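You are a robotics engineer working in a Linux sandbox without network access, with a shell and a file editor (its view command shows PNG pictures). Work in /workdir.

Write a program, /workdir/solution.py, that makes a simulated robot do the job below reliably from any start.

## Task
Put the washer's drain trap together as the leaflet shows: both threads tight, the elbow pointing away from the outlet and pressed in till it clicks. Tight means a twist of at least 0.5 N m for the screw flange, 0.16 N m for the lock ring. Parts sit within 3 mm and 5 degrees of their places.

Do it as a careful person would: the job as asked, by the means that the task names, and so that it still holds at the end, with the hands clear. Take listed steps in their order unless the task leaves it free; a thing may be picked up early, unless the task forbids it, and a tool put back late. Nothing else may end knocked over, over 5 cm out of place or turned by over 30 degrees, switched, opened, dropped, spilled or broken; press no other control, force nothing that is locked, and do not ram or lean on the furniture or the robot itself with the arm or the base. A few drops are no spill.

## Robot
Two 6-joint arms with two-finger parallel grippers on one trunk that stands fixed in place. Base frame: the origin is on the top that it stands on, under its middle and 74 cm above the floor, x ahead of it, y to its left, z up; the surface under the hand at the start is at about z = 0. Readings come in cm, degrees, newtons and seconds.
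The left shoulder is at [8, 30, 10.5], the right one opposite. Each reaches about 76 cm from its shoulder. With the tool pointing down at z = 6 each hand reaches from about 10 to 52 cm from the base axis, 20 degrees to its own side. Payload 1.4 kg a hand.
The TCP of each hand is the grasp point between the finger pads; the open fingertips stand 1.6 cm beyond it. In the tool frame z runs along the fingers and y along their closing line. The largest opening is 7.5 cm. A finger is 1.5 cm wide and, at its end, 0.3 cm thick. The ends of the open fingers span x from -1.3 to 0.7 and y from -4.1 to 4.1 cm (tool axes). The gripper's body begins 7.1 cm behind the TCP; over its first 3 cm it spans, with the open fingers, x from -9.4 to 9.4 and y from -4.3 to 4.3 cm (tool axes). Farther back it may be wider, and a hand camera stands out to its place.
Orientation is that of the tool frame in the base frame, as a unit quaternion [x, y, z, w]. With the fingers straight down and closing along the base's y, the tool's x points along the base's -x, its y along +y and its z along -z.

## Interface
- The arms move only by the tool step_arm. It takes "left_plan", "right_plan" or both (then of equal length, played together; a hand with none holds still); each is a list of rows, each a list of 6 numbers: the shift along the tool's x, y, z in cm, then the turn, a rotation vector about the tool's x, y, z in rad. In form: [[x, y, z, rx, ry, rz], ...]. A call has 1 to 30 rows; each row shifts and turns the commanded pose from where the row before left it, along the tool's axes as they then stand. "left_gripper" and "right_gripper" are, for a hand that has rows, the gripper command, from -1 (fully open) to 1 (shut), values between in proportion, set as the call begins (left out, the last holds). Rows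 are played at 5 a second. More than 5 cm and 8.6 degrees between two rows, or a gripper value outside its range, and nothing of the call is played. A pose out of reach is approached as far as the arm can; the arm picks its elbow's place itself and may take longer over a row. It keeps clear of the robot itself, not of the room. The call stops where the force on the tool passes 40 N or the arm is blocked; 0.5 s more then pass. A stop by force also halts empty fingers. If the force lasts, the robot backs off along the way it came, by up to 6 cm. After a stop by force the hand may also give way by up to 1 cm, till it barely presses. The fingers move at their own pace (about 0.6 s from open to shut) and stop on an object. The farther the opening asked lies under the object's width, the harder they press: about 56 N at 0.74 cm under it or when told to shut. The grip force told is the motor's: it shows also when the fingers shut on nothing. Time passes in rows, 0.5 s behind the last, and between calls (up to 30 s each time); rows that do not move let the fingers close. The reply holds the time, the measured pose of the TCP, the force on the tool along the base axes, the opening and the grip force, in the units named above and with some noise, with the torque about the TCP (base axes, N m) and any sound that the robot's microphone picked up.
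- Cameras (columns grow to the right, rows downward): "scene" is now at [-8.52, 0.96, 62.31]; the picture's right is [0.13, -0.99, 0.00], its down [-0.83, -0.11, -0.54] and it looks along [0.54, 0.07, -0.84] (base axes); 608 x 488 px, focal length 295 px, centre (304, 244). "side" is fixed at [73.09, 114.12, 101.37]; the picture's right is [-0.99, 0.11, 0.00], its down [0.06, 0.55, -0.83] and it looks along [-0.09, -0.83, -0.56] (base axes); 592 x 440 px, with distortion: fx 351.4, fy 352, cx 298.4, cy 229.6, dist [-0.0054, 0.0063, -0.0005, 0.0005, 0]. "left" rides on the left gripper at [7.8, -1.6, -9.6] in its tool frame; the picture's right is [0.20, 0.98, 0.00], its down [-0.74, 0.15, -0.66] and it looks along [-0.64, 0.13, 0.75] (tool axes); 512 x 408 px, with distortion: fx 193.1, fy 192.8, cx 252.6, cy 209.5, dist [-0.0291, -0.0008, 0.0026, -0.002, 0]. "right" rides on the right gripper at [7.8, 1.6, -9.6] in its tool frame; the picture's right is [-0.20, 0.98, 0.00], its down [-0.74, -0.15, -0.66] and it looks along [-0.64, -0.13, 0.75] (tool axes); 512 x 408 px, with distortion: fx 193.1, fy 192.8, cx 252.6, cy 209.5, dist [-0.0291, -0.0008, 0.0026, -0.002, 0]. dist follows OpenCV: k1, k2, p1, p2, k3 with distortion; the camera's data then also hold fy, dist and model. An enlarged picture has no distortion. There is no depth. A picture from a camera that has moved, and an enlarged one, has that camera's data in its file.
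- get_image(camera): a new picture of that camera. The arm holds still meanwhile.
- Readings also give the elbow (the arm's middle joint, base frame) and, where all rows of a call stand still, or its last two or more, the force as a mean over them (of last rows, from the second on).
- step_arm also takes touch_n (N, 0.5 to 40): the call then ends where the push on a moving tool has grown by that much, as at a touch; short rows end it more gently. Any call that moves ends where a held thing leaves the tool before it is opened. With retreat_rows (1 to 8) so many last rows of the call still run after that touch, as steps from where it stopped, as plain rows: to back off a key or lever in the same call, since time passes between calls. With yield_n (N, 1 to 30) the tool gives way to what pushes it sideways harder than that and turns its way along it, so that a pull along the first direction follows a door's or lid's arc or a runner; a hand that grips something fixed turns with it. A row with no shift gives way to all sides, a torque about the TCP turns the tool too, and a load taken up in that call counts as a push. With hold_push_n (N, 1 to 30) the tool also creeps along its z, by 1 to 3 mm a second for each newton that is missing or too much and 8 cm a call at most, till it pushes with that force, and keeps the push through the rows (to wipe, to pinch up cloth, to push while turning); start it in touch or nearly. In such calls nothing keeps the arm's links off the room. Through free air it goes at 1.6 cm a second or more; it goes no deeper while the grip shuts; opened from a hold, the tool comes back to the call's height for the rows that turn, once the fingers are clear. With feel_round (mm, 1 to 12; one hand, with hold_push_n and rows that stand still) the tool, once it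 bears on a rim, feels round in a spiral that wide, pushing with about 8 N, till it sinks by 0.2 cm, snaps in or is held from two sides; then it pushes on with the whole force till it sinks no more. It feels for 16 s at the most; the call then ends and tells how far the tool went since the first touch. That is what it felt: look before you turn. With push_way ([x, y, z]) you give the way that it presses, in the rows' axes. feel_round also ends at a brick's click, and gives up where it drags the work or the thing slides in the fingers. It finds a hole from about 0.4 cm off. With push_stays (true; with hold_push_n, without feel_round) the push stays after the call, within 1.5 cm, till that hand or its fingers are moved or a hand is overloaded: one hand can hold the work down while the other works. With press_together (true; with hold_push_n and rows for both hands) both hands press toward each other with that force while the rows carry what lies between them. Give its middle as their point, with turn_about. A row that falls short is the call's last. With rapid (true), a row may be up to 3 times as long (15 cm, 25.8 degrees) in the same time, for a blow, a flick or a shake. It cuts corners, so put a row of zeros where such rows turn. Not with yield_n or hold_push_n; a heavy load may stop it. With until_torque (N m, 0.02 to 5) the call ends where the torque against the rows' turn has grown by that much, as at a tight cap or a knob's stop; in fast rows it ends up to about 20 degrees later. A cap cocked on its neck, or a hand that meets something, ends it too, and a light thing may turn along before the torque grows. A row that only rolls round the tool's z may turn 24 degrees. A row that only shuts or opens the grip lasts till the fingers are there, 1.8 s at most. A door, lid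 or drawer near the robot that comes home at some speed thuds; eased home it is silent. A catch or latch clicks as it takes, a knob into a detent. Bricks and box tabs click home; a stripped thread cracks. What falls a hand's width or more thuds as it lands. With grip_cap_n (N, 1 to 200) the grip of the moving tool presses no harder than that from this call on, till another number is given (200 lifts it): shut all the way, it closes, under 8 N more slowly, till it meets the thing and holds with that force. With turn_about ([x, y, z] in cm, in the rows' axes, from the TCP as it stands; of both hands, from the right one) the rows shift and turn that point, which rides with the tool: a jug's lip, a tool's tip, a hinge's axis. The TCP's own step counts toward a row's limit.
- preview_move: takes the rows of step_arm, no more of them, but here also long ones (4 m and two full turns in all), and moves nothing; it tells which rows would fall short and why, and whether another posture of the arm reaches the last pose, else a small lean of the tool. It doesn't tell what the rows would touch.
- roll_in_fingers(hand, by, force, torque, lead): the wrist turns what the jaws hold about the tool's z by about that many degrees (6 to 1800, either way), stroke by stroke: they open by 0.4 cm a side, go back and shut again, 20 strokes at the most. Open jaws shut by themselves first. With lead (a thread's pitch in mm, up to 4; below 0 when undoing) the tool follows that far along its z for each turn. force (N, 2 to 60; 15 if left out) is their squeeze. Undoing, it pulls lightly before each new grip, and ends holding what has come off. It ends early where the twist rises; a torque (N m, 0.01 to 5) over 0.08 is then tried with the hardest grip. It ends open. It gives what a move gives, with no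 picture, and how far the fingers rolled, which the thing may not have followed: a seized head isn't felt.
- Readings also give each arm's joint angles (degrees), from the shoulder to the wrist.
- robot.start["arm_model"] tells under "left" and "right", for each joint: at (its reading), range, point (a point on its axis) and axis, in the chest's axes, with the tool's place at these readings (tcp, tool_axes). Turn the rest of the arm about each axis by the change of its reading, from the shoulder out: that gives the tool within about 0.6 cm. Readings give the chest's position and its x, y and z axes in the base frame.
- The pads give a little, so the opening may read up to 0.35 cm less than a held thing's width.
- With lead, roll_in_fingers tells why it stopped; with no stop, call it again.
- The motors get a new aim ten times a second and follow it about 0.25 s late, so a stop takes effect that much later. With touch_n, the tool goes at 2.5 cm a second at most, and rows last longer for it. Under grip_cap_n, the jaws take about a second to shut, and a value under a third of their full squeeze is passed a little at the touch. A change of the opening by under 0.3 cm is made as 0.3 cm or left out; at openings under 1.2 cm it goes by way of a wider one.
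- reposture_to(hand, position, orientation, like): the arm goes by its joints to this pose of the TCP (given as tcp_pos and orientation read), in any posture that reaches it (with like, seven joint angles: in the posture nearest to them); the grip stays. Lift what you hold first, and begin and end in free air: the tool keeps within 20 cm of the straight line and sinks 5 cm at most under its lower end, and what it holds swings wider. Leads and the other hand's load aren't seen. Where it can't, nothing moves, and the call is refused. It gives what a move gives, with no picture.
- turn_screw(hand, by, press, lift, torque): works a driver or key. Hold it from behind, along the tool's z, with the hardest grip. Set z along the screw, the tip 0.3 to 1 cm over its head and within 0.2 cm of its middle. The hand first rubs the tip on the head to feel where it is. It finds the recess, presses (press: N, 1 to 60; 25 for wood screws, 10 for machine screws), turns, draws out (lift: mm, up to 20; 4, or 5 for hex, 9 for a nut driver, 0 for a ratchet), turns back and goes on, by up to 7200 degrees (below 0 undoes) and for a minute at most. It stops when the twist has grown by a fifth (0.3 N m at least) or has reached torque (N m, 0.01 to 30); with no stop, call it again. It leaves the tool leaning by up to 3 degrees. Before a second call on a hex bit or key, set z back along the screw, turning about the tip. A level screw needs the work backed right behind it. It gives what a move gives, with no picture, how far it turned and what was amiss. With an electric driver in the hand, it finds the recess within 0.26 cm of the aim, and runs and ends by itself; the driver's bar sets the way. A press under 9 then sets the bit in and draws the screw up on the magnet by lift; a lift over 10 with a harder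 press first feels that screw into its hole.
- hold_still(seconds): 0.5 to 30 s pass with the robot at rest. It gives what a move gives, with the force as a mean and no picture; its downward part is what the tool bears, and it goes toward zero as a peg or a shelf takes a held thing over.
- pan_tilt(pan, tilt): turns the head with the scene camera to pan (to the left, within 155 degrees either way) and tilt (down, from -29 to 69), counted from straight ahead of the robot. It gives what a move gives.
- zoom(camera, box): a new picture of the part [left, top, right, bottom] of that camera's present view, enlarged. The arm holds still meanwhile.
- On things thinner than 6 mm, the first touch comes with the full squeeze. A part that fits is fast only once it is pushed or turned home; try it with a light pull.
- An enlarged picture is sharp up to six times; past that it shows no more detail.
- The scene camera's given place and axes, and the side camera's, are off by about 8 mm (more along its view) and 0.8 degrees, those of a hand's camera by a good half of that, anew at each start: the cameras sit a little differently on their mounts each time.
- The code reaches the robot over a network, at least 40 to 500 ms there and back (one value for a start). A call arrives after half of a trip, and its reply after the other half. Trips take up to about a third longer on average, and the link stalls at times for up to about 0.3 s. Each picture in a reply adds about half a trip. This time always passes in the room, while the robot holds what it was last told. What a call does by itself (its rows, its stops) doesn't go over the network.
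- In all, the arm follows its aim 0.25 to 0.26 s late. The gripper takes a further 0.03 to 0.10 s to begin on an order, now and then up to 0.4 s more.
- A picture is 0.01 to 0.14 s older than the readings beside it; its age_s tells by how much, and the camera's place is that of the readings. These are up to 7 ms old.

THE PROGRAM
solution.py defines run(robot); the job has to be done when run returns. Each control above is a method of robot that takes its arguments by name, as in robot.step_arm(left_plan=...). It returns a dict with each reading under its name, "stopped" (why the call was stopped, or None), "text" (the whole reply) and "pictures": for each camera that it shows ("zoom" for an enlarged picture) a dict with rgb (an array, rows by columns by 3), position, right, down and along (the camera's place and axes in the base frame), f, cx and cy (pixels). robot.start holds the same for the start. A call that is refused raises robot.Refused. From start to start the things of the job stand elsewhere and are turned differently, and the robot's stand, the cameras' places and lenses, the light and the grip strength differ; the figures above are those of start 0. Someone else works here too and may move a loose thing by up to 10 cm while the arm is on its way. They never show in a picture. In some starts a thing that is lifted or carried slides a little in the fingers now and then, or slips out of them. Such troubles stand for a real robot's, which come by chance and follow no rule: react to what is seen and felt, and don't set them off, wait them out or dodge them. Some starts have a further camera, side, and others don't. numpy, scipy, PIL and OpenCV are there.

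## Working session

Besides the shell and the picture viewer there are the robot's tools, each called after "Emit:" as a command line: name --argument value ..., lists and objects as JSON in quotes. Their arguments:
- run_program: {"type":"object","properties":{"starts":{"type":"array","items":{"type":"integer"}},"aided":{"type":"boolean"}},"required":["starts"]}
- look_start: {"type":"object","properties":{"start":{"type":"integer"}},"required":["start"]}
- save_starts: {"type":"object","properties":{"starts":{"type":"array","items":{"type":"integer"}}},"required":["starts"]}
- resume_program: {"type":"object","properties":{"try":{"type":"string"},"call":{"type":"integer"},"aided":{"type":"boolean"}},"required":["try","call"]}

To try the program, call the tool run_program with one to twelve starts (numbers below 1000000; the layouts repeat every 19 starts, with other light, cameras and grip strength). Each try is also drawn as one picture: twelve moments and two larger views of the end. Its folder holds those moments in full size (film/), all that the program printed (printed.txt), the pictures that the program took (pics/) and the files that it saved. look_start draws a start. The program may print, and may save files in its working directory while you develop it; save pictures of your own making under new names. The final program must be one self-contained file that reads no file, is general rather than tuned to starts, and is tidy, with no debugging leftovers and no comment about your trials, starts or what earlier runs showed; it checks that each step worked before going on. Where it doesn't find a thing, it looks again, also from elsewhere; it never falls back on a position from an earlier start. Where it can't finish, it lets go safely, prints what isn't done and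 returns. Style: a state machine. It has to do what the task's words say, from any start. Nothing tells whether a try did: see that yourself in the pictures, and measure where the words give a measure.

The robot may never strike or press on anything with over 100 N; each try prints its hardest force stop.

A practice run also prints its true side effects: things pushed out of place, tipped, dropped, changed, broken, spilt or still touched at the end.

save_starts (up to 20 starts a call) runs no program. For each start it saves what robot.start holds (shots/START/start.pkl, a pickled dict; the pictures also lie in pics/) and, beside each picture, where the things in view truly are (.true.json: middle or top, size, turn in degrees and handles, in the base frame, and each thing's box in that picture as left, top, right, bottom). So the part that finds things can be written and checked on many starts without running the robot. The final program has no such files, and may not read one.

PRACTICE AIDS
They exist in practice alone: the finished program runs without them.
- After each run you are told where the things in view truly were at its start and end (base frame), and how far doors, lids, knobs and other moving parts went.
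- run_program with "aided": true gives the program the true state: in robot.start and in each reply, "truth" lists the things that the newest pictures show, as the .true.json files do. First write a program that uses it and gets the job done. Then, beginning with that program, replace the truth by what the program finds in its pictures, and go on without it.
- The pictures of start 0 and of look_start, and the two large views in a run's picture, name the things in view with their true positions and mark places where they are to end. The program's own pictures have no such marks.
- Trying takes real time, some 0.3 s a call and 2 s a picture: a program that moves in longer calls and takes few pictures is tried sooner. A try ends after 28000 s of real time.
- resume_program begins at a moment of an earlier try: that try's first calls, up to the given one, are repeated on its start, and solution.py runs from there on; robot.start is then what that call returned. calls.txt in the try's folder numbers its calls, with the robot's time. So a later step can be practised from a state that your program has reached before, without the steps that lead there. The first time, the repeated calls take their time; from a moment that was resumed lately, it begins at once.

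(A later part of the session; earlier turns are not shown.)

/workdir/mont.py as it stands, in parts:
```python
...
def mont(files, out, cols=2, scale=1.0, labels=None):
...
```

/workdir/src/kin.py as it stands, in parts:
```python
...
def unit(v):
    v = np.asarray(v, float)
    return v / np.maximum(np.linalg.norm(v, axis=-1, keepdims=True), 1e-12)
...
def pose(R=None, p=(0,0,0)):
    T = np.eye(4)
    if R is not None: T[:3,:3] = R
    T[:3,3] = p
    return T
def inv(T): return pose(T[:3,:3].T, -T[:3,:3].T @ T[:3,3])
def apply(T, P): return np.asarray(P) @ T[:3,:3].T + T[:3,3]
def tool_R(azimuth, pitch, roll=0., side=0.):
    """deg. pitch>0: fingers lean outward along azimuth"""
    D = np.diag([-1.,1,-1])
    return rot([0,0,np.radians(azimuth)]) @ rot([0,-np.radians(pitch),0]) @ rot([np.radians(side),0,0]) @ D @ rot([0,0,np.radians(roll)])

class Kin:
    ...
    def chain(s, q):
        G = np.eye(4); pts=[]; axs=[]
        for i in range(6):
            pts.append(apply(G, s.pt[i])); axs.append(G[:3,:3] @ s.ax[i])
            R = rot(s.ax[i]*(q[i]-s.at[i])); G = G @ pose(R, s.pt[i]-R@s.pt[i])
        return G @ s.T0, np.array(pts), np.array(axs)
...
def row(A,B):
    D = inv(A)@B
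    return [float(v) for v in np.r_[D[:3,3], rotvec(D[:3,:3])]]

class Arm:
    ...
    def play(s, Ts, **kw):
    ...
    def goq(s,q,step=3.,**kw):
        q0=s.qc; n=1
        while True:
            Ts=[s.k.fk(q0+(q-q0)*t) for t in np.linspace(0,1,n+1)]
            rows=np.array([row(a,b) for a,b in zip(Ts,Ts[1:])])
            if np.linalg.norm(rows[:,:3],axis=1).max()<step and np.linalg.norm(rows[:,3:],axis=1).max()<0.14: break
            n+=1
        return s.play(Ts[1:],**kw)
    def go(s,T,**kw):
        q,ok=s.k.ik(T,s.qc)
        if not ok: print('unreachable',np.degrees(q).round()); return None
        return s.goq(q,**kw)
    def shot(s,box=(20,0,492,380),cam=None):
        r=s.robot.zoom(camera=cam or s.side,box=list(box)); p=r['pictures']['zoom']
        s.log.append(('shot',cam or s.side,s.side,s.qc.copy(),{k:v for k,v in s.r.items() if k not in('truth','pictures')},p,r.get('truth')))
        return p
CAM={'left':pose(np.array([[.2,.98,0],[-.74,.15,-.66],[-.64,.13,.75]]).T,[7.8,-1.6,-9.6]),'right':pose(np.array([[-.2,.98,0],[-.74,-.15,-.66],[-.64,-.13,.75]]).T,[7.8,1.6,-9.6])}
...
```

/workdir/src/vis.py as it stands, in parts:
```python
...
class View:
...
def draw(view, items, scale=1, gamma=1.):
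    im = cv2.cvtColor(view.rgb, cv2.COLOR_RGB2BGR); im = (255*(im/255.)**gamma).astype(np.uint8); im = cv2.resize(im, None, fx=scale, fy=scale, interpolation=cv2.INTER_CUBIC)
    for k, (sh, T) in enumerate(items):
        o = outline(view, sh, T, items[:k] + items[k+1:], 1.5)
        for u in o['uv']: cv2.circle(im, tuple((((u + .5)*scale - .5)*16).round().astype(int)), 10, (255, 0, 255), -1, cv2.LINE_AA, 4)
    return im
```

View /workdir/tmp/a.png

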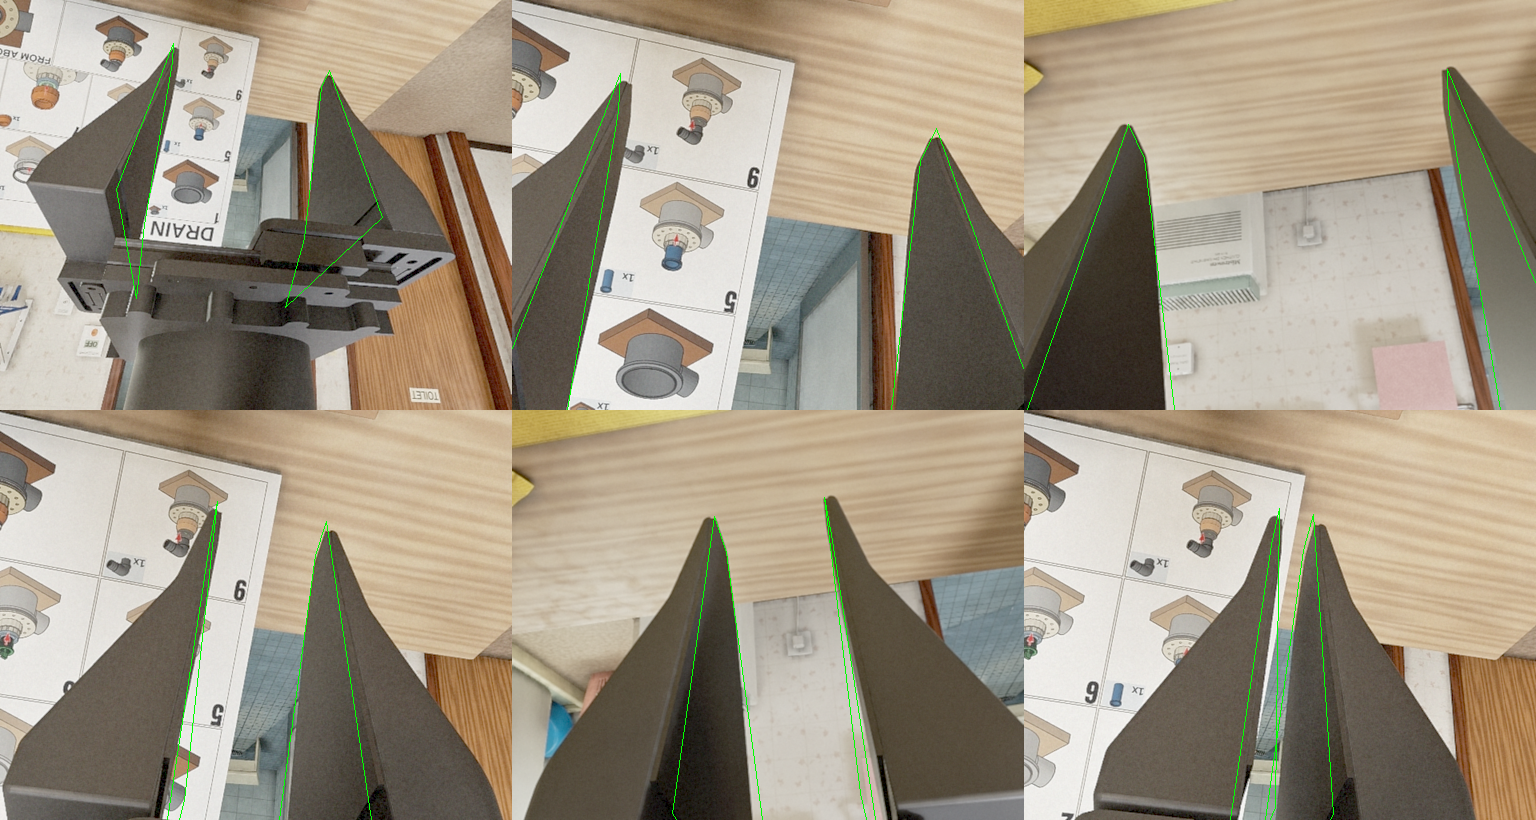

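```bash
cd /workdir/src; cat > plan.py <<'EOF'
from kin import *
def turn(axis, a):
    a = np.asarray(a, float); R = np.zeros(a.shape + (3, 3)); i, j = (axis + 1) % 3, (axis + 2) % 3
    R[..., axis, axis] = 1; R[..., i, i] = R[..., j, j] = np.cos(a); R[..., j, i] = np.sin(a); R[..., i, j] = -np.sin(a)
    return R
def poses(R, p):
    T = np.zeros(np.broadcast_shapes(R.shape[:-2], np.shape(p)[:-1]) + (4, 4)); T[..., :3, :3] = R; T[..., :3, 3] = p; T[..., 3, 3] = 1
    return T
class Chain:
    """q = heading, upper arm from upright, elbow, wrist pitch, wrist side, roll"""
    def __init__(s, start, side):
        m = start['arm_model'][side]; k = [0, 1, 3, 4, 5, 6]
        C = pose(np.array(start['chest axes']).T, start['chest position'])
        pt = apply(C, np.array(m['point'])[k]); ax = unit(np.array(m['axis'])[k] @ C[:3, :3].T)
        T = C @ pose(Rot.from_matrix(np.array(m['tool_axes']).T).as_matrix(), m['tcp'])
        W = pt[5] + ax[5]*((pt[4] - pt[5]) @ ax[5]); s.wrist = apply(inv(T), W)
        s.base = np.r_[pt[0, :2], pt[1, 2]]; s.L0 = np.linalg.norm(pt[1, :2] - pt[0, :2])
        s.L = np.linalg.norm([pt[2] - pt[1], pt[3] - pt[2], W - pt[3]], axis=1)
        q = s.ik(T); sign = np.sign((s.frames(q)[2]*ax).sum(1))
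        s.sign, s.zero = sign, q - sign*np.radians(m['at'])[k]
        s.lim = np.sort(s.zero[:, None] + sign[:, None]*np.radians(m['range'])[k], 1)
    def frames(s, q):
        q = np.asarray(q); H = turn(2, q[..., 0]); a = np.cumsum(q[..., 1:4], -1); out = H[..., 0]
        links = s.L[:, None]*(np.sin(a)[..., None]*out[..., None, :] + np.cos(a)[..., None]*np.array([0, 0, 1.]))
        S = (s.base + s.L0*out)[..., None, :]; P = S + np.cumsum(links, -2)
        R4 = H @ turn(1, a[..., 2]); R = R4 @ turn(0, q[..., 4]) @ turn(2, q[..., 5])
        pts = np.concatenate([np.broadcast_to(s.base, S.shape), S, P, P[..., 2:, :]], -2)
        return poses(R, P[..., 2, :] - R @ s.wrist), pts, np.stack([H[..., 2], H[..., 1], H[..., 1], H[..., 1], R4[..., 0], R[..., 2]], -2)
    def fk(s, q): return s.frames(q)[0]
    def jac(s, q):
        T, p, a = s.frames(q)
        return np.vstack([np.cross(a, T[:3, 3] - p).T, a.T])
    def ik(s, T):
        R = T[..., :3, :3]; W = T[..., :3, 3] + R @ s.wrist - s.base
        h = np.arctan2(W[..., 1], W[..., 0]); M = turn(2, -h) @ R
        pitch = np.arctan2(M[..., 0, 2], M[..., 2, 2]); pitch = (pitch + 1.) % (2*np.pi) - 1.
        r = np.hypot(W[..., 0], W[..., 1]) - s.L0 - s.L[2]*np.sin(pitch); z = W[..., 2] - s.L[2]*np.cos(pitch)
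        c = (r*r + z*z - s.L[0]**2 - s.L[1]**2)/(2*s.L[0]*s.L[1]); e = np.arccos(np.where(np.abs(c) < 1, c, np.nan))
        u = np.arctan2(r, z) - np.arctan2(s.L[1]*np.sin(e), s.L[0] + s.L[1]*np.cos(e))
        return np.stack([h, u, e, pitch - u - e, np.arcsin(np.clip(-M[..., 1, 2], -1, 1)), np.arctan2(M[..., 1, 0], M[..., 1, 1])], -1)
    def margin(s, q):
        return np.nan_to_num(np.minimum(q - s.lim[:, 0], s.lim[:, 1] - q).min(-1), nan=-9.)

def hand_balls(side, width):
    """balls (x, y, z, r) in the tool frame that cover the hand"""
    B = []
    for z, t in ((1.45, .3), (.7, .4), (-.1, .55), (-1., .8), (-2., 1.15), (-3.2, 1.55), (-4.7, 2.0)):
        x1 = -.35 - .95*(1.6 - z) + t/2
        for x in np.linspace(.7 - t/2, x1, 2 + int((.7 - x1)/(t + .6))):
            B += [(x, g*(width + t)/2, z, t/2 + .02) for g in (1, -1)]
    for x in np.linspace(-.4, -8.4, 5):
        B += [(x, g*(width/2 + 1.1), -6.3, 1.25) for g in (1, -1)] + [(x, y, -7.6, 1.2) for y in (-3.3, 0, 3.3)]
    B += [(-4.4, 0, z, 3.3) for z in (-10.5, -13.5, -16.5)] + [(-8.3, 0, -9.5, 2.)]
    y = -1.75 if side == 'left' else 1.75
    B += [(8.5, y, -10.4, 1.9), (5.5, y*.8, -11.2, .9), (3, y*.6, -11.8, .9), (.5, y*.3, -12.4, .9)]
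    return np.array(B)
def arm_balls(chain, q, hand):
    T, p, a = chain.frames(q)
    C = [np.einsum('...ij,kj->...ki', T[..., :3, :3], hand[:, :3]) + T[..., None, :3, 3]]; r = [hand[:, 3]]
    t = np.array([.15, .3, .45, .6, .75, .9, 1.])[:, None]
    C += [p[..., 2:3, :] + t*(p[..., 3:4, :] - p[..., 2:3, :]), p[..., 1:2, :] + t*(p[..., 2:3, :] - p[..., 1:2, :]), p[..., 4:5, :] + np.array([[-4.], [-6.5]])*a[..., 4:5, :]]
    r += [np.full(14, 4.6), [3.8, 3.8]]
    return np.concatenate(C, -2), np.concatenate(r)
def gap_cyl(P, T, r, z0, z1):
    Q = (P - T[:3, 3]) @ T[:3, :3]; a = np.hypot(Q[..., 0], Q[..., 1]) - r; b = np.abs(Q[..., 2] - (z0 + z1)/2) - (z1 - z0)/2
    return np.hypot(np.maximum(a, 0), np.maximum(b, 0)) + np.minimum(np.maximum(a, b), 0)
EOF
cd ..; cat > solution.py <<'EOF'
import sys,pickle; sys.path.insert(0,'/workdir/src')
from plan import *
from kin import Arm
def run(robot):
    log=[('start',robot.start)]
    arms={s:Arm(robot,s,log) for s in('left','right')}
    tr={t['name']:t for t in robot.start['truth']}
    B=np.array(tr['trap board']['centre'])*[1,1,0]+[2,0,0]
    obst=[(pose(None,np.array(t['centre'])*[1,1,0]),max(t['size'][:2])/2+.5,0,t['foot_top_z'][1]) for n,t in tr.items() if 'size' in t and 'board' not in n and 'leaflet' not in n and t['centre'][2]>0]
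    obst.append((pose(None,[0,0,0]),8,0,70))
    rng=np.random.default_rng(1)
    try:
      for s,A in arms.items():
        y0=A.k.pt[0][1]; A.go(pose(tool_R(0,20),[30,y0*1.15,22]))
        for g in (.5,-1):
            A.play([A.cmd]*5,**{s+'_gripper':g}); A.shot((130,150,380,350))
      for s,A in arms.items():
        ch=Chain(robot.start,s); hb=hand_balls(s,7.5); y0=ch.base[1]
        def clear(q):
            C,r=arm_balls(ch,q,hb); d=np.minimum(C[...,2]-.9,(B[0]+12.5+.36*C[...,2]-C[...,0])*.94)
            for o in obst: d=np.minimum(d,gap_cyl(C,*o))
            return (d-r).min(-1)
        N=60000; Q=rng.uniform(ch.lim[:,0]+.06,ch.lim[:,1]-.06,(N*5,6)); Q[:,0]=rng.uniform(-1.5,.5,N*5)*np.sign(y0)
        T=ch.fk(Q); ok=(T[:,2,3]>4)&(T[:,2,3]<30)&(T[:,0,3]>12)&(T[:,0,3]<50)&(np.hypot(T[:,0,3]-6,T[:,1,3]-y0)>18)&(T[:,2,2]<-.1)&(np.abs(Q[:,4])<1.)&(Q[:,1]>-.7); Q=Q[ok]; T=T[ok]
        ok=clear(Q)>3.; Q=Q[ok]; T=T[ok]; C=T@CAM[s]; print(len(Q))
        names=['flange gasket','lock ring','lint basket','rubber bush','trap pot'] if s=='left' else ['water seal cup','odour pipe','screw flange','hose elbow','trap pot']
        for n in names:
            t=tr[n]; P=np.array(t['centre']); rad=np.linalg.norm(t['size'][1:])/2
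            c=np.einsum('nji,nj->ni',C[:,:3,:3],P-C[:,:3,3]); d=np.linalg.norm(c,axis=1); uv=c[:,:2]/c[:,2:]*193+[252,209]; w=(rad+1.8)/d*193
            v=unit(C[:,:3,3]-P); good=(c[:,2]>0)&(uv[:,1]+w*.7<185)&(uv[:,1]-w>0)&(np.abs(uv[:,0]-252)<110)
            used=[]
            for el in (75,50,30,15,40):
                cost=np.abs(np.degrees(np.arcsin(v[:,2]))-el)+d*1.5+1e3*~good+sum(40*np.maximum(v@u-.7,0)/.3 for u in used)
                for i in np.argsort(cost)[:40]:
                    if cost[i]>500: break
                    q0=ch.ik(A.cmd); ways=[]
                    for h in (0,.25,.5):
                        up=np.array([0,-h,-h*.3,0,0,0])
                        for way in ([q0,Q[i]],) if h==0 else ([q0,q0+up,Q[i]+up,Q[i]],):
                            path=np.concatenate([np.linspace(a,b,15) for a,b in zip(way,way[1:])])
                            if (clear(path)>2.5).all() and (ch.margin(path)>0).all(): ways.append(way)
                    if not ways: continue
                    for q in ways[0][1:]: A.goq((q-ch.zero)*ch.sign)
                    A.shot((20,0,492,380)); log[-1]=log[-1]+(n,'wide')
                    ww=max(w[i],34)
                    A.shot([float(x) for x in (uv[i,0]-ww*1.25,uv[i,1]-ww,uv[i,0]+ww*1.25,uv[i,1]+ww)]); log[-1]=log[-1]+(n,'close'); used.append(v[i])
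                    break
        q0=ch.ik(A.cmd)+[0,-.4,-.1,0,0,0]; A.goq((q0-ch.zero)*ch.sign)
        A.go(pose(tool_R(0,20),[30,y0*1.15,24]))
    finally:
        pickle.dump(log,open('log.pkl','wb'))
EOF
cat > tmp/t.py <<'EOF'
import sys,pickle; sys.path.insert(0,'/workdir/src')
from plan import *
st=pickle.load(open('shots/0/start.pkl','rb'))
for s in('left','right'):
    ch=Chain(st,s); k=Kin(st,s); print(ch.wrist,ch.base,ch.L0,ch.L,ch.sign,np.degrees(ch.zero).round(2),np.degrees(ch.lim).round(1).tolist())
    q=np.array([.5,.3,1.2,.4,-.6,1.]); T=ch.fk(q); print((ch.ik(T)-q).round(5),np.round(row(T,k.fk((q-ch.zero)*ch.sign)),3))
EOF
python3 tmp/t.py; cat > tmp/sharp.py <<'EOF'
import pickle,cv2,numpy as np
for s in range(19):
    d=pickle.load(open(f'shots/{s}/start.pkl','rb')); o=[]
    for c in('left','right'):
        g=d['pictures'][c]['rgb'].astype(np.float32).mean(2); a=cv2.GaussianBlur(g,(0,0),1.5)
        m=lambda x:np.percentile(np.hypot(cv2.Sobel(x,-1,1,0),cv2.Sobel(x,-1,0,1)),99.5)
        o.append(round(float(m(g)/m(a)),2))
    print(s,o,end='; ')
EOF
python3 tmp/sharp.py
```

```text
[-4.39942864e+00  1.58391416e-03 -1.66350613e+01] [ 6.01 30.   10.51] 2.000099997500125 [26.40665636 25.21945479  7.40126882] [-1.  1.  1.  1. -1. -1.] [-0.000e+00 -1.000e-02 -1.376e+01  1.376e+01  9.000e+01 -0.000e+00] [[-173.0, 148.0], [-88.0, 118.0], [-11.8, 161.2], [-74.2, 101.8], [-88.0, 88.0], [-118.0, 118.0]]
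[ 0.  0. -0. -0.  0.  0.] [-0.001 -0.002  0.004  0.     0.    -0.   ]
[-4.40218637e+00 -2.12686227e-03 -1.66296442e+01] [  6.01 -30.    10.51] 2.000099997500125 [26.40045833 25.2208842   7.4047658 ] [1. 1. 1. 1. 1. 1.] [ -0.     0.   -13.78  13.78 -90.01   0.  ] [[-148.0, 173.0], [-88.0, 118.0], [-11.8, 161.2], [-74.2, 101.8], [-88.0, 88.0], [-118.0, 118.0]]
[ 0.  0. -0.  0.  0.  0.] [-0.001  0.     0.     0.    -0.     0.   ]
0 [1.9, 1.57]; 1 [2.03, 1.73]; 2 [1.61, 1.68]; 3 [1.7, 1.7]; 4 [1.84, 1.79]; 5 [1.81, 1.67]; 6 [1.76, 2.12]; 7 [1.83, 1.75]; 8 [2.0, 1.79]; 9 [1.8, 1.76]; 10 [1.7, 2.03]; 11 [1.96, 1.51]; 12 [1.97, 1.77]; 13 [1.87, 2.18]; 14 [1.73, 1.79]; 15 [1.93, 1.88]; 16 [2.11, 1.8]; 17 [1.55, 1.97]; 18 [1.99, 1.78]; 
```

Emit:
run_program --starts '[10,13,8]' --aided true

```text
start 10: the program ran to its end; ended at 231 s after 207 calls; force stops 2, the hardest at 57 N; side effects: none; picture: runs/007_start10/film.png
truly, at the start (base frame, cm): water seal cup middle [40.3, -18.4, 3.7], turned -52.0 degrees; flange gasket middle [40.0, 18.0, 2.4], turned -90.0 degrees; odour pipe middle [38.7, -27.5, 5.6], turned -151.0 degrees; lint basket middle [14.6, -1.5, 2.7], turned -119.0 degrees; rubber bush middle [24.1, 10.9, 2.0], turned -23.0 degrees; screw flange middle [25.0, -25.3, 3.3], turned 171.0 degrees; lock ring middle [25.8, 24.0, 2.6], turned 81.0 degrees; hose elbow middle [15.9, -11.9, 1.7], turned -113.0 degrees; trap pot middle [36.5, -2.4, 5.5], turned -90.0 degrees; trap board middle [34.5, -3.0, 1.5], turned -90.0 degrees; yellow t-shirt middle [35.0, -58.1, 0.2], its own corners (two of the hem, then the upper outer ends) [[51.7, -35.0, 0.2], [18.4, -35.0, 0.2], [9.8, -69.6, 0.3], [60.2, -69.6, 0.3]], the middle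 of its top edge [35.0, -78.4, 0.2], 100% lying open; trap leaflet middle [62.2, 3.6, 13.3], turned -90.0 degrees; folded green t-shirt middle [65.9, 7.5, -14.4], turned 1.0 degrees; folded blue t-shirt middle [65.6, 7.3, -16.5], turned -1.0 degrees; clothes tray middle [65.6, 7.2, -16.7], turned -90.0 degrees
truly, at the end (base frame, cm): water seal cup middle [40.3, -18.4, 3.7], turned -52.0 degrees; flange gasket middle [40.0, 18.0, 2.4], turned -90.0 degrees; odour pipe middle [38.7, -27.5, 5.6], turned -151.0 degrees; lint basket middle [14.6, -1.5, 2.7], turned -119.0 degrees; rubber bush middle [24.1, 10.9, 2.0], turned -23.0 degrees; screw flange middle [25.0, -25.3, 3.3], turned 171.0 degrees; lock ring middle [25.8, 24.0, 2.6], turned 81.0 degrees; hose elbow middle [15.9, -11.9, 1.7], turned -113.0 degrees; trap pot middle [36.5, -2.4, 5.5], turned -90.0 degrees; yellow t-shirt middle [35.0, -58.1, 0.2], its own corners (two of the hem, then the upper outer ends) [[51.7, -35.0, 0.2], [18.4, -35.0, 0.2], [9.8, -69.6, 0.3], [60.2, -69.6, 0.3]], the middle of its top edge [35.0, -78.4, 0.2], 100% lying open; trap board middle [34.5, -3.0, 1.5], turned -90.0 degrees; trap leaflet middle [62.2, 3.6, 13.3], turned -90.0 degrees; folded green t-shirt middle [65.9, 7.5, -14.4], turned 1.0 degrees; folded blue t-shirt middle [65.6, 7.3, -16.5], turned -1.0 degrees; clothes tray middle [65.6, 7.2, -16.7], turned -90.0 degrees
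rt by 0.3 cm and 4.0 degrees)']
!! None ['left hand out of reach, approached as far as the arm can: row 1 (row 1: joint 4, 5 at its end (1 is at the shoulder); short by 1.6 cm and 7.0 degrees)']
!! None ['left hand out of reach, approached as far as the arm can: row 1 (row 1: joint 4, 5 at its end (1 is at the shoulder); short by 0.4 cm and 4.0 degrees)']
!! None ['left hand out of reach, approached as far as the arm can: row 1 (row 1: joint 4, 5 at its end (1 is at the shoulder); short by 0.9 cm and 6.0 degrees)']
!! stopped in row 3 (left hand): the arm was blocked; the commanded pose is now the measured one ['left hand out of reach, approached as far as the arm can: row 3 (row 3: joint 4, 5 at its end (1 is at the shoulder); short by 1.2 cm and 1.0 degrees)']
!! None ['left hand out of reach, approached as far as the arm can: row 1 (row 1: joint 4, 5 at its end (1 is at the shoulder); short by 1.7 cm and 4.0 degrees)']
!! None ['left hand out of reach, approached as far as the arm can: row 1 (row 1: joint 4, 5 at its end (1 is at the shoulder); short by 0.7 cm and 5.0 degrees)']
!! None ['left hand out of reach, approached as far as the arm can: row 1 (row 1: joint 4, 5 at its end (1 is at the shoulder); short by 1.7 cm and 4.0 degrees)']
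!! None ['left hand out of reach, approached as far as the arm can: row 1 (row 1: joint 4, 5 at its end (1 is at the shoulder); short by 0.7 cm and 4.0 degrees)']
!! None ['left hand out of reach, approached as far as the arm can: row 1 (row 1: joint 4, 5 at its end (1 is at the shoulder); short by 0.4 cm and 3.0 degrees)']
!! None ['left hand out of reach, approached as far as the arm can: row 2 (row 2: joint 4, 5 at its end (1 is at the shoulder); short by 0.3 cm and 4.0 degrees)']
!! None ['left hand out of reach, approached as far as the arm can: row 1 (row 1: joint 4, 5 at its end (1 is at the shoulder); short by 0.4 cm and 4.0 degrees)']
!! None ['left hand out of reach, approached as far as the arm can: row 1 (row 1: joint 4, 5 at its end (1 is at the shoulder); short by 0.3 cm and 6.0 degrees)']
!! stopped in row 3 (left hand): the arm was blocked; the commanded pose is now the measured one ['left hand out of reach, approached as far as the arm can: row 2 (row 2: joint 4, 5 at its end (1 is at the shoulder); short by 1.9 cm and 3.0 degrees)']
!! stopped in row 8 (left hand): the force on the tool passed its limit at 43 N (the readings are from after the stop); the commanded pose is now the measured one []
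5700

start 13: the program ran to its end; ended at 421 s after 293 calls; force stops 0; side effects: none; picture: runs/007_start13/film.png
truly, at the start (base frame, cm): water seal cup middle [44.6, -26.9, 3.7], turned 116.0 degrees; flange gasket middle [40.0, 8.0, 2.4], turned -90.0 degrees; odour pipe middle [40.3, -35.1, 5.6], turned -170.0 degrees; lint basket middle [16.4, -0.5, 2.7], turned 43.0 degrees; rubber bush middle [22.7, -10.8, 2.0], turned 151.0 degrees; screw flange middle [19.8, -33.5, 3.1], turned -92.0 degrees; lock ring middle [29.4, 13.4, 2.6], turned 163.0 degrees; hose elbow middle [15.8, -19.9, 1.7], turned -99.0 degrees; trap pot middle [36.5, -12.4, 5.5], turned -90.0 degrees; trap board middle [34.5, -13.0, 1.5], turned -90.0 degrees; trap leaflet middle [60.5, -9.5, 13.3], turned -88.0 degrees; yellow t-shirt middle [35.0, -68.1, 0.2], its own corners (two of the hem, then the upper outer ends) [[51.7, -45.0, 0.2], [18.4, -45.0, 0.2], [9.8, -79.6, 0.3], [60.2, -79.6, 0.3]], the middle of its top edge [35.0, -88.4, 0.2], 100% lying open
truly, at the end (base frame, cm): water seal cup middle [44.6, -26.9, 3.7], turned 116.0 degrees; flange gasket middle [40.0, 8.0, 2.4], turned -90.0 degrees; odour pipe middle [40.3, -35.1, 5.6], turned -170.0 degrees; lint basket middle [16.4, -0.5, 2.7], turned 43.0 degrees; rubber bush middle [22.7, -10.8, 2.0], turned 151.0 degrees; screw flange middle [19.8, -33.5, 3.1], turned -92.0 degrees; lock ring middle [29.4, 13.4, 2.6], turned 163.0 degrees; hose elbow middle [15.8, -19.9, 1.7], turned -99.0 degrees; trap pot middle [36.5, -12.4, 5.5], turned -90.0 degrees; trap board middle [34.5, -13.0, 1.5], turned -90.0 degrees; trap leaflet middle [60.5, -9.5, 13.3], turned -88.0 degrees
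 end (1 is at the shoulder); short by 0.5 cm and 8.0 degrees)']
!! None ['right hand out of reach, approached as far as the arm can: row 1 (row 1: joint 6 at its end (1 is at the shoulder); short by 0.5 cm and 8.0 degrees)']
!! None ['right hand out of reach, approached as far as the arm can: row 4 (row 4: the arm would meet the other arm; short by 0.1 cm and 3.0 degrees)']
!! None ['right hand out of reach, approached as far as the arm can: row 5 (row 5: joint 6 at its end (1 is at the shoulder); short by 0.4 cm and 4.0 degrees)']
!! None ['right hand out of reach, approached as far as the arm can: row 9 (row 9: the arm would meet the other arm; short by 0.4 cm and 5.0 degrees)']
!! None ['right hand out of reach, approached as far as the arm can: row 7 (row 7: joint 4 at its end (1 is at the shoulder); short by 0.6 cm and 2.0 degrees)']
!! None ['right hand out of reach, approached as far as the arm can: row 1 (row 1: joint 4 at its end (1 is at the shoulder); short by 0.9 cm and 4.0 degrees)']
!! None ['right hand out of reach, approached as far as the arm can: row 3 (row 3: the arm would meet the other arm; short by 0.5 cm and 1.0 degrees)']
!! None ['right hand out of reach, approached as far as the arm can: row 4 (row 4: joint 4 at its end (1 is at the shoulder); short by 0.5 cm and 2.0 degrees)']
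!! None ['right hand out of reach, approached as far as the arm can: row 5 (row 5: the arm would meet the other arm; short by 0.2 cm and 6.0 degrees)']
!! None ['right hand out of reach, approached as far as the arm can: row 1 (row 1: the arm would meet the other arm; short by 0.6 cm and 1.0 degrees)']
!! None ['right hand out of reach, approached as far as the arm can: row 4 (row 4: joint 6 at its end (1 is at the shoulder); short by 0.5 cm and 8.0 degrees)']
!! None ['right hand out of reach, approached as far as the arm can: row 1 (row 1: joint 6 at its end (1 is at the shoulder); short by 1.0 cm and 7.0 degrees)']
!! None ['right hand out of reach, approached as far as the arm can: row 2 (row 2: joint 6 at its end (1 is at the shoulder); short by 0.7 cm and 1.0 degrees)']
!! None ['right hand out of reach, approached as far as the arm can: row 21 (row 21: the arm would meet the other arm; short by 0.7 cm and 3.0 degrees)']
!! None ['right hand out of reach, approached as far as the arm can: row 10 (row 10: the arm would meet the other arm; short by 1.4 cm and 2.0 degrees)']
unreachable [-1.100e+01 -9.000e+00  8.500e+01  8.400e+01  8.600e+01  9.349e+03]

start 8: the program ran to its end; ended at 327 s after 263 calls; force stops 0; side effects: none; picture: runs/007_start8/film.png
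truly, at the start (base frame, cm): water seal cup middle [45.8, -24.0, 3.7], turned 98.0 degrees; flange gasket middle [40.0, 18.0, 2.4], turned -90.0 degrees; odour pipe middle [32.9, -25.1, 5.6], turned 78.0 degrees; lint basket middle [10.3, 8.7, 2.7], turned 48.0 degrees; rubber bush middle [20.2, 0.6, 1.7], turned -112.0 degrees; screw flange middle [19.7, -26.3, 3.1], turned -156.0 degrees; lock ring middle [28.0, 23.7, 2.6], turned 41.0 degrees; hose elbow middle [24.5, -10.2, 3.9], turned -90.0 degrees; trap pot middle [36.5, -2.4, 5.5], turned -90.0 degrees; trap board middle [34.5, -3.0, 1.5], turned -90.0 degrees; yellow t-shirt middle [35.0, -58.1, 0.2], its own corners (two of the hem, then the upper outer ends) [[51.7, -35.0, 0.2], [18.4, -35.0, 0.2], [9.8, -69.6, 0.3], [60.2, -69.6, 0.3]], the middle of its top edge [35.0, -78.4, 0.2], 100% lying open; trap leaflet middle [61.5, 2.6, 13.3], turned -92.0 degrees
truly, at the end (base frame, cm): water seal cup middle [45.8, -24.0, 3.7], turned 98.0 degrees; flange gasket middle [40.0, 18.0, 2.4], turned -90.0 degrees; odour pipe middle [32.9, -25.1, 5.6], turned 78.0 degrees; lint basket middle [10.3, 8.7, 2.7], turned 48.0 degrees; rubber bush middle [20.2, 0.6, 1.7], turned -112.0 degrees; screw flange middle [19.7, -26.3, 3.1], turned -156.0 degrees; lock ring middle [28.0, 23.7, 2.6], turned 41.0 degrees; hose elbow middle [24.5, -10.2, 3.9], turned -90.0 degrees; trap pot middle [36.5, -2.4, 5.5], turned -90.0 degrees; trap board middle [34.5, -3.0, 1.5], turned -90.0 degrees; trap leaflet middle [61.5, 2.6, 13.3], turned -92.0 degrees
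 as the arm can: row 9 (row 9: joint 4, 6 at its end (1 is at the shoulder); short by 0.2 cm and 3.0 degrees)']
!! None ['left hand out of reach, approached as far as the arm can: row 14 (row 14: joint 6 at its end (1 is at the shoulder); short by 0.8 cm and 2.0 degrees)']
!! None ['left hand out of reach, approached as far as the arm can: row 1 (row 1: joint 6 at its end (1 is at the shoulder); short by 0.4 cm and 1.0 degrees)']
!! stopped in row 19 (left hand): the arm was blocked (forearm on something outside); the commanded pose is now the measured one []
!! None ['left hand out of reach, approached as far as the arm can: row 7 (row 7: joint 4 at its end (1 is at the shoulder); short by 0.6 cm and 7.0 degrees)']
!! None ['left hand out of reach, approached as far as the arm can: row 4 (row 4: joint 4 at its end (1 is at the shoulder); short by 0.3 cm and 3.0 degrees)']
!! None ['left hand out of reach, approached as far as the arm can: row 1 (row 1: joint 4 at its end (1 is at the shoulder); short by 0.3 cm and 3.0 degrees)']
!! None ['left hand out of reach, approached as far as the arm can: row 2 (row 2: joint 4 at its end (1 is at the shoulder); short by 0.2 cm and 4.0 degrees)']
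!! stopped in row 3 (left hand): the arm was blocked; the commanded pose is now the measured one []
unreachable [-1.100e+01 -9.000e+00  8.500e+01  8.400e+01  8.600e+01 -9.731e+03]
5349
!! None ['right hand out of reach, approached as far as the arm can: row 2 (row 2: joint 6 at its end (1 is at the shoulder); short by 0.3 cm and 4.0 degrees)']
!! None ['right hand out of reach, approached as far as the arm can: row 1 (row 1: joint 6 at its end (1 is at the shoulder); short by 0.7 cm and 7.0 degrees)']
!! None ["right hand out of reach, approached as far as the arm can: row 7 (row 7: the arm would meet the robot's body; short by 0.8 cm and 6.0 degrees)"]
!! None ["right hand out of reach, approached as far as the arm can: row 3 (row 3: the arm would meet the robot's body; short by 1.1 cm and 8.0 degrees)"]
!! None ['right hand out of reach, approached as far as the arm can: row 5 (row 5: joint 6 at its end (1 is at the shoulder); short by 0.8 cm and 6.0 degrees)']
!! None ["right hand out of reach, approached as far as the arm can: row 6 (row 6: the arm would meet the robot's body; short by 1.0 cm and 7.0 degrees)"]
!! None ['right hand out of reach, approached as far as the arm can: row 4 (row 4: joint 4 at its end (1 is at the shoulder); short by 1.0 cm and 2.0 degrees)']
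```

```bash
cd /workdir; cat > tmp/c1.py <<'EOF'
import sys,pickle,glob,time; sys.path[:0]=['/workdir/src','/workdir']
from models import *; from mont import mont
for s in (10,13,8):
    log=pickle.load(open(f'runs/007_start{s}/log.pkl','rb'))
    sh=[l for l in log if l[0]=='shot' and l[-1]=='close']
    print(s,len(sh))
    if s==10: mont([cv2.cvtColor(l[5]['rgb'],cv2.COLOR_RGB2BGR) for l in sh],'tmp/a.png',8,.45,[str(i) for i in range(len(sh))])
EOF
python3 tmp/c1.py
```

```text
10 50
13 50
8 50
```

View /workdir/tmp/a.png

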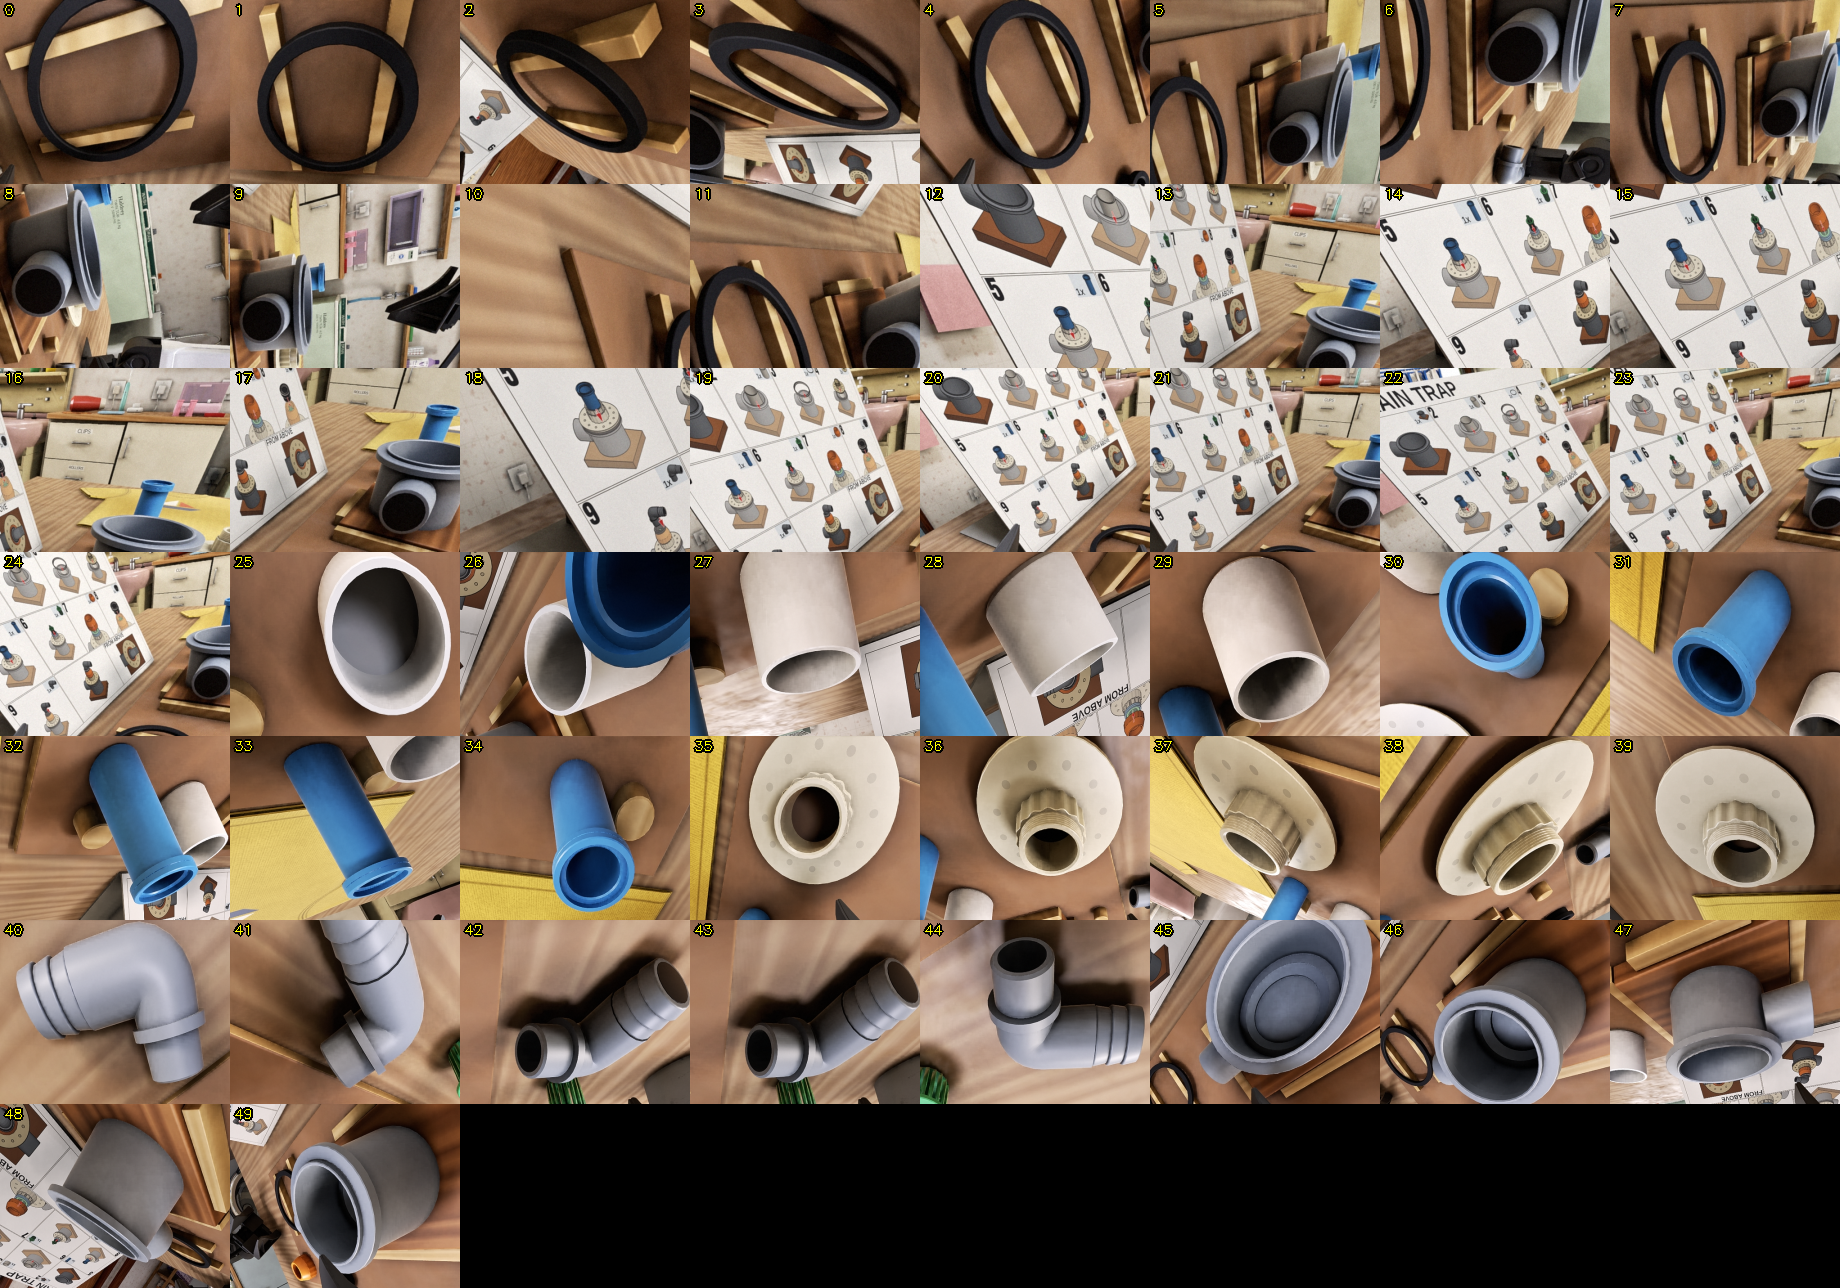

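```bash
cd /workdir; cat > tmp/c2.py <<'EOF'
import sys,pickle,glob,time; sys.path[:0]=['/workdir/src','/workdir']
from models import *; from mont import mont
np.set_printoptions(suppress=True,linewidth=200)
for s in (10,13,8):
    log=pickle.load(open(f'runs/007_start{s}/log.pkl','rb'))
    for side in('left','right'):
        n=0;prev=None
        for l in log:
            if l[0]=='shot' and l[-1]=='close': n+=1
            if l[0]=='move' and l[1]==side:
                t=[x for x in l[4]['text'].split('\n') if 'reach' in x]
                if t or l[4]['stopped']:
                    print(s,side,'after close-up',n,l[4]['stopped'],t,'\n   from',np.degrees(prev[3]).round(),'to',np.degrees(l[3]).round(),'got',l[4][side+'_joint angles'],l[2][:3,3].round(1),l[4][side+'_tcp_pos']); break
                prev=l
    sh=[l for l in log if l[0]=='shot' and l[-1]=='close']
    if s==13: A=[cv2.cvtColor(l[5]['rgb'],cv2.COLOR_RGB2BGR) for l in sh[5:20]]
    if s==8: A+=[cv2.cvtColor(l[5]['rgb'],cv2.COLOR_RGB2BGR) for l in sh[5:20]]
mont(A,'tmp/a.png',10,.33,[str(i%15+5) for i in range(30)])
EOF
python3 tmp/c2.py
```

```text
10 left after close-up 5 None ['left hand out of reach, approached as far as the arm can: row 2 (row 2: joint 6 at its end (1 is at the shoulder); short by 0.5 cm and 8.0 degrees)'] 
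   from [ -23.   16.  118.   65.   40. -250.] to [ -23.    6.  115.   65.   40. -365.] got [-23.3, 14.7, 0.0, 118.3, 65.2, 40.9, 117.0] [31.7 27.4 11.7] [37.57, 27.09, 8.53]
13 left after close-up 22 None ['left hand out of reach, approached as far as the arm can: row 5 (row 5: joint 6 at its end (1 is at the shoulder); short by 0.6 cm and 8.0 degrees)'] 
   from [ 50.  26.  70.  47.  70. 273.] to [ 48.   2. 111.  11.  65. 402.] got [49.9, 24.2, 0.0, 74.5, 43.4, 70.5, -114.0] [27.7 -8.9 18.4] [39.63, -12.73, 18.64]
13 right after close-up 26 None ['right hand out of reach, approached as far as the arm can: row 3 (row 3: joint 6 at its end (1 is at the shoulder); short by 0.5 cm and 7.0 degrees)'] 
   from [ -2.  -5.  84.  78.  67. 259.] to [ -2.   5.  87.  78.  67. 379.] got [-2.3, -4.9, 0.0, 85.2, 77.1, 68.1, -116.8] [ 35.  -23.4  19.5] [40.15, -28.8, 25.2]
8 left after close-up 4 None ['left hand out of reach, approached as far as the arm can: row 2 (row 2: joint 6 at its end (1 is at the shoulder); short by 0.6 cm and 7.0 degrees)'] 
   from [ -23.    1.  113.   65.   40. -250.] to [ -23.   10.  116.   65.   40. -380.] got [-23.3, 1.1, 0.0, 114.0, 65.5, 41.1, 116.7] [30.9 27.9  8.7] [38.65, 27.58, 16.53]
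8 right after close-up 38 None ['right hand out of reach, approached as far as the arm can: row 2 (row 2: joint 6 at its end (1 is at the shoulder); short by 0.3 cm and 4.0 degrees)'] 
   from [ 36.  -3. 109.  84.  87. 251.] to [ 54. -24. 110.  84. 124.  86.] got [37.2, -3.4, 0.0, 108.2, 84.8, 88.9, -116.5] [ 21.8 -17.8  18.8] [26.98, -18.63, 12.36]
```

View /workdir/tmp/a.png

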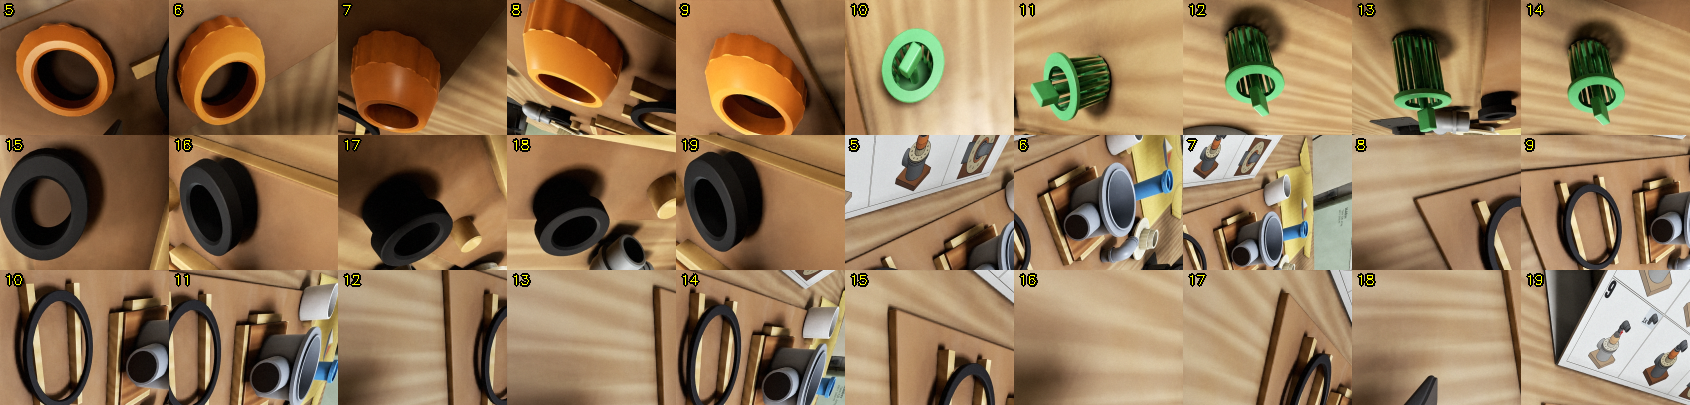

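```bash
cd /workdir
cat > tmp/c3.py <<'EOF'
import sys,pickle,glob,time; sys.path[:0]=['/workdir/src','/workdir']
from models import *; from mont import mont
L={s:[l for l in pickle.load(open(f'runs/007_start{s}/log.pkl','rb')) if l[0]=='shot' and l[-1]=='close'] for s in(10,13)}
A=[];lab=[]
for s,k,g in ((13,7,.8),(13,5,.8),(13,13,.8),(13,11,.8),(13,17,.4),(13,15,.4),(10,30,.7),(10,37,1),(10,40,1)):
    l=L[s][k]; v=View(l[5]); A.append(draw(v,[],1,g)); P=[t for t in l[6] if t['name']==l[-2]][0]['centre']
    lab.append('%d/%d %.1f px/cm'%(s,k,v.f/apply(inv(v.given),P)[2]))
mont(A,'tmp/a.png',3,1,lab)
EOF
python3 tmp/c3.py
```

```text
(no output)
```

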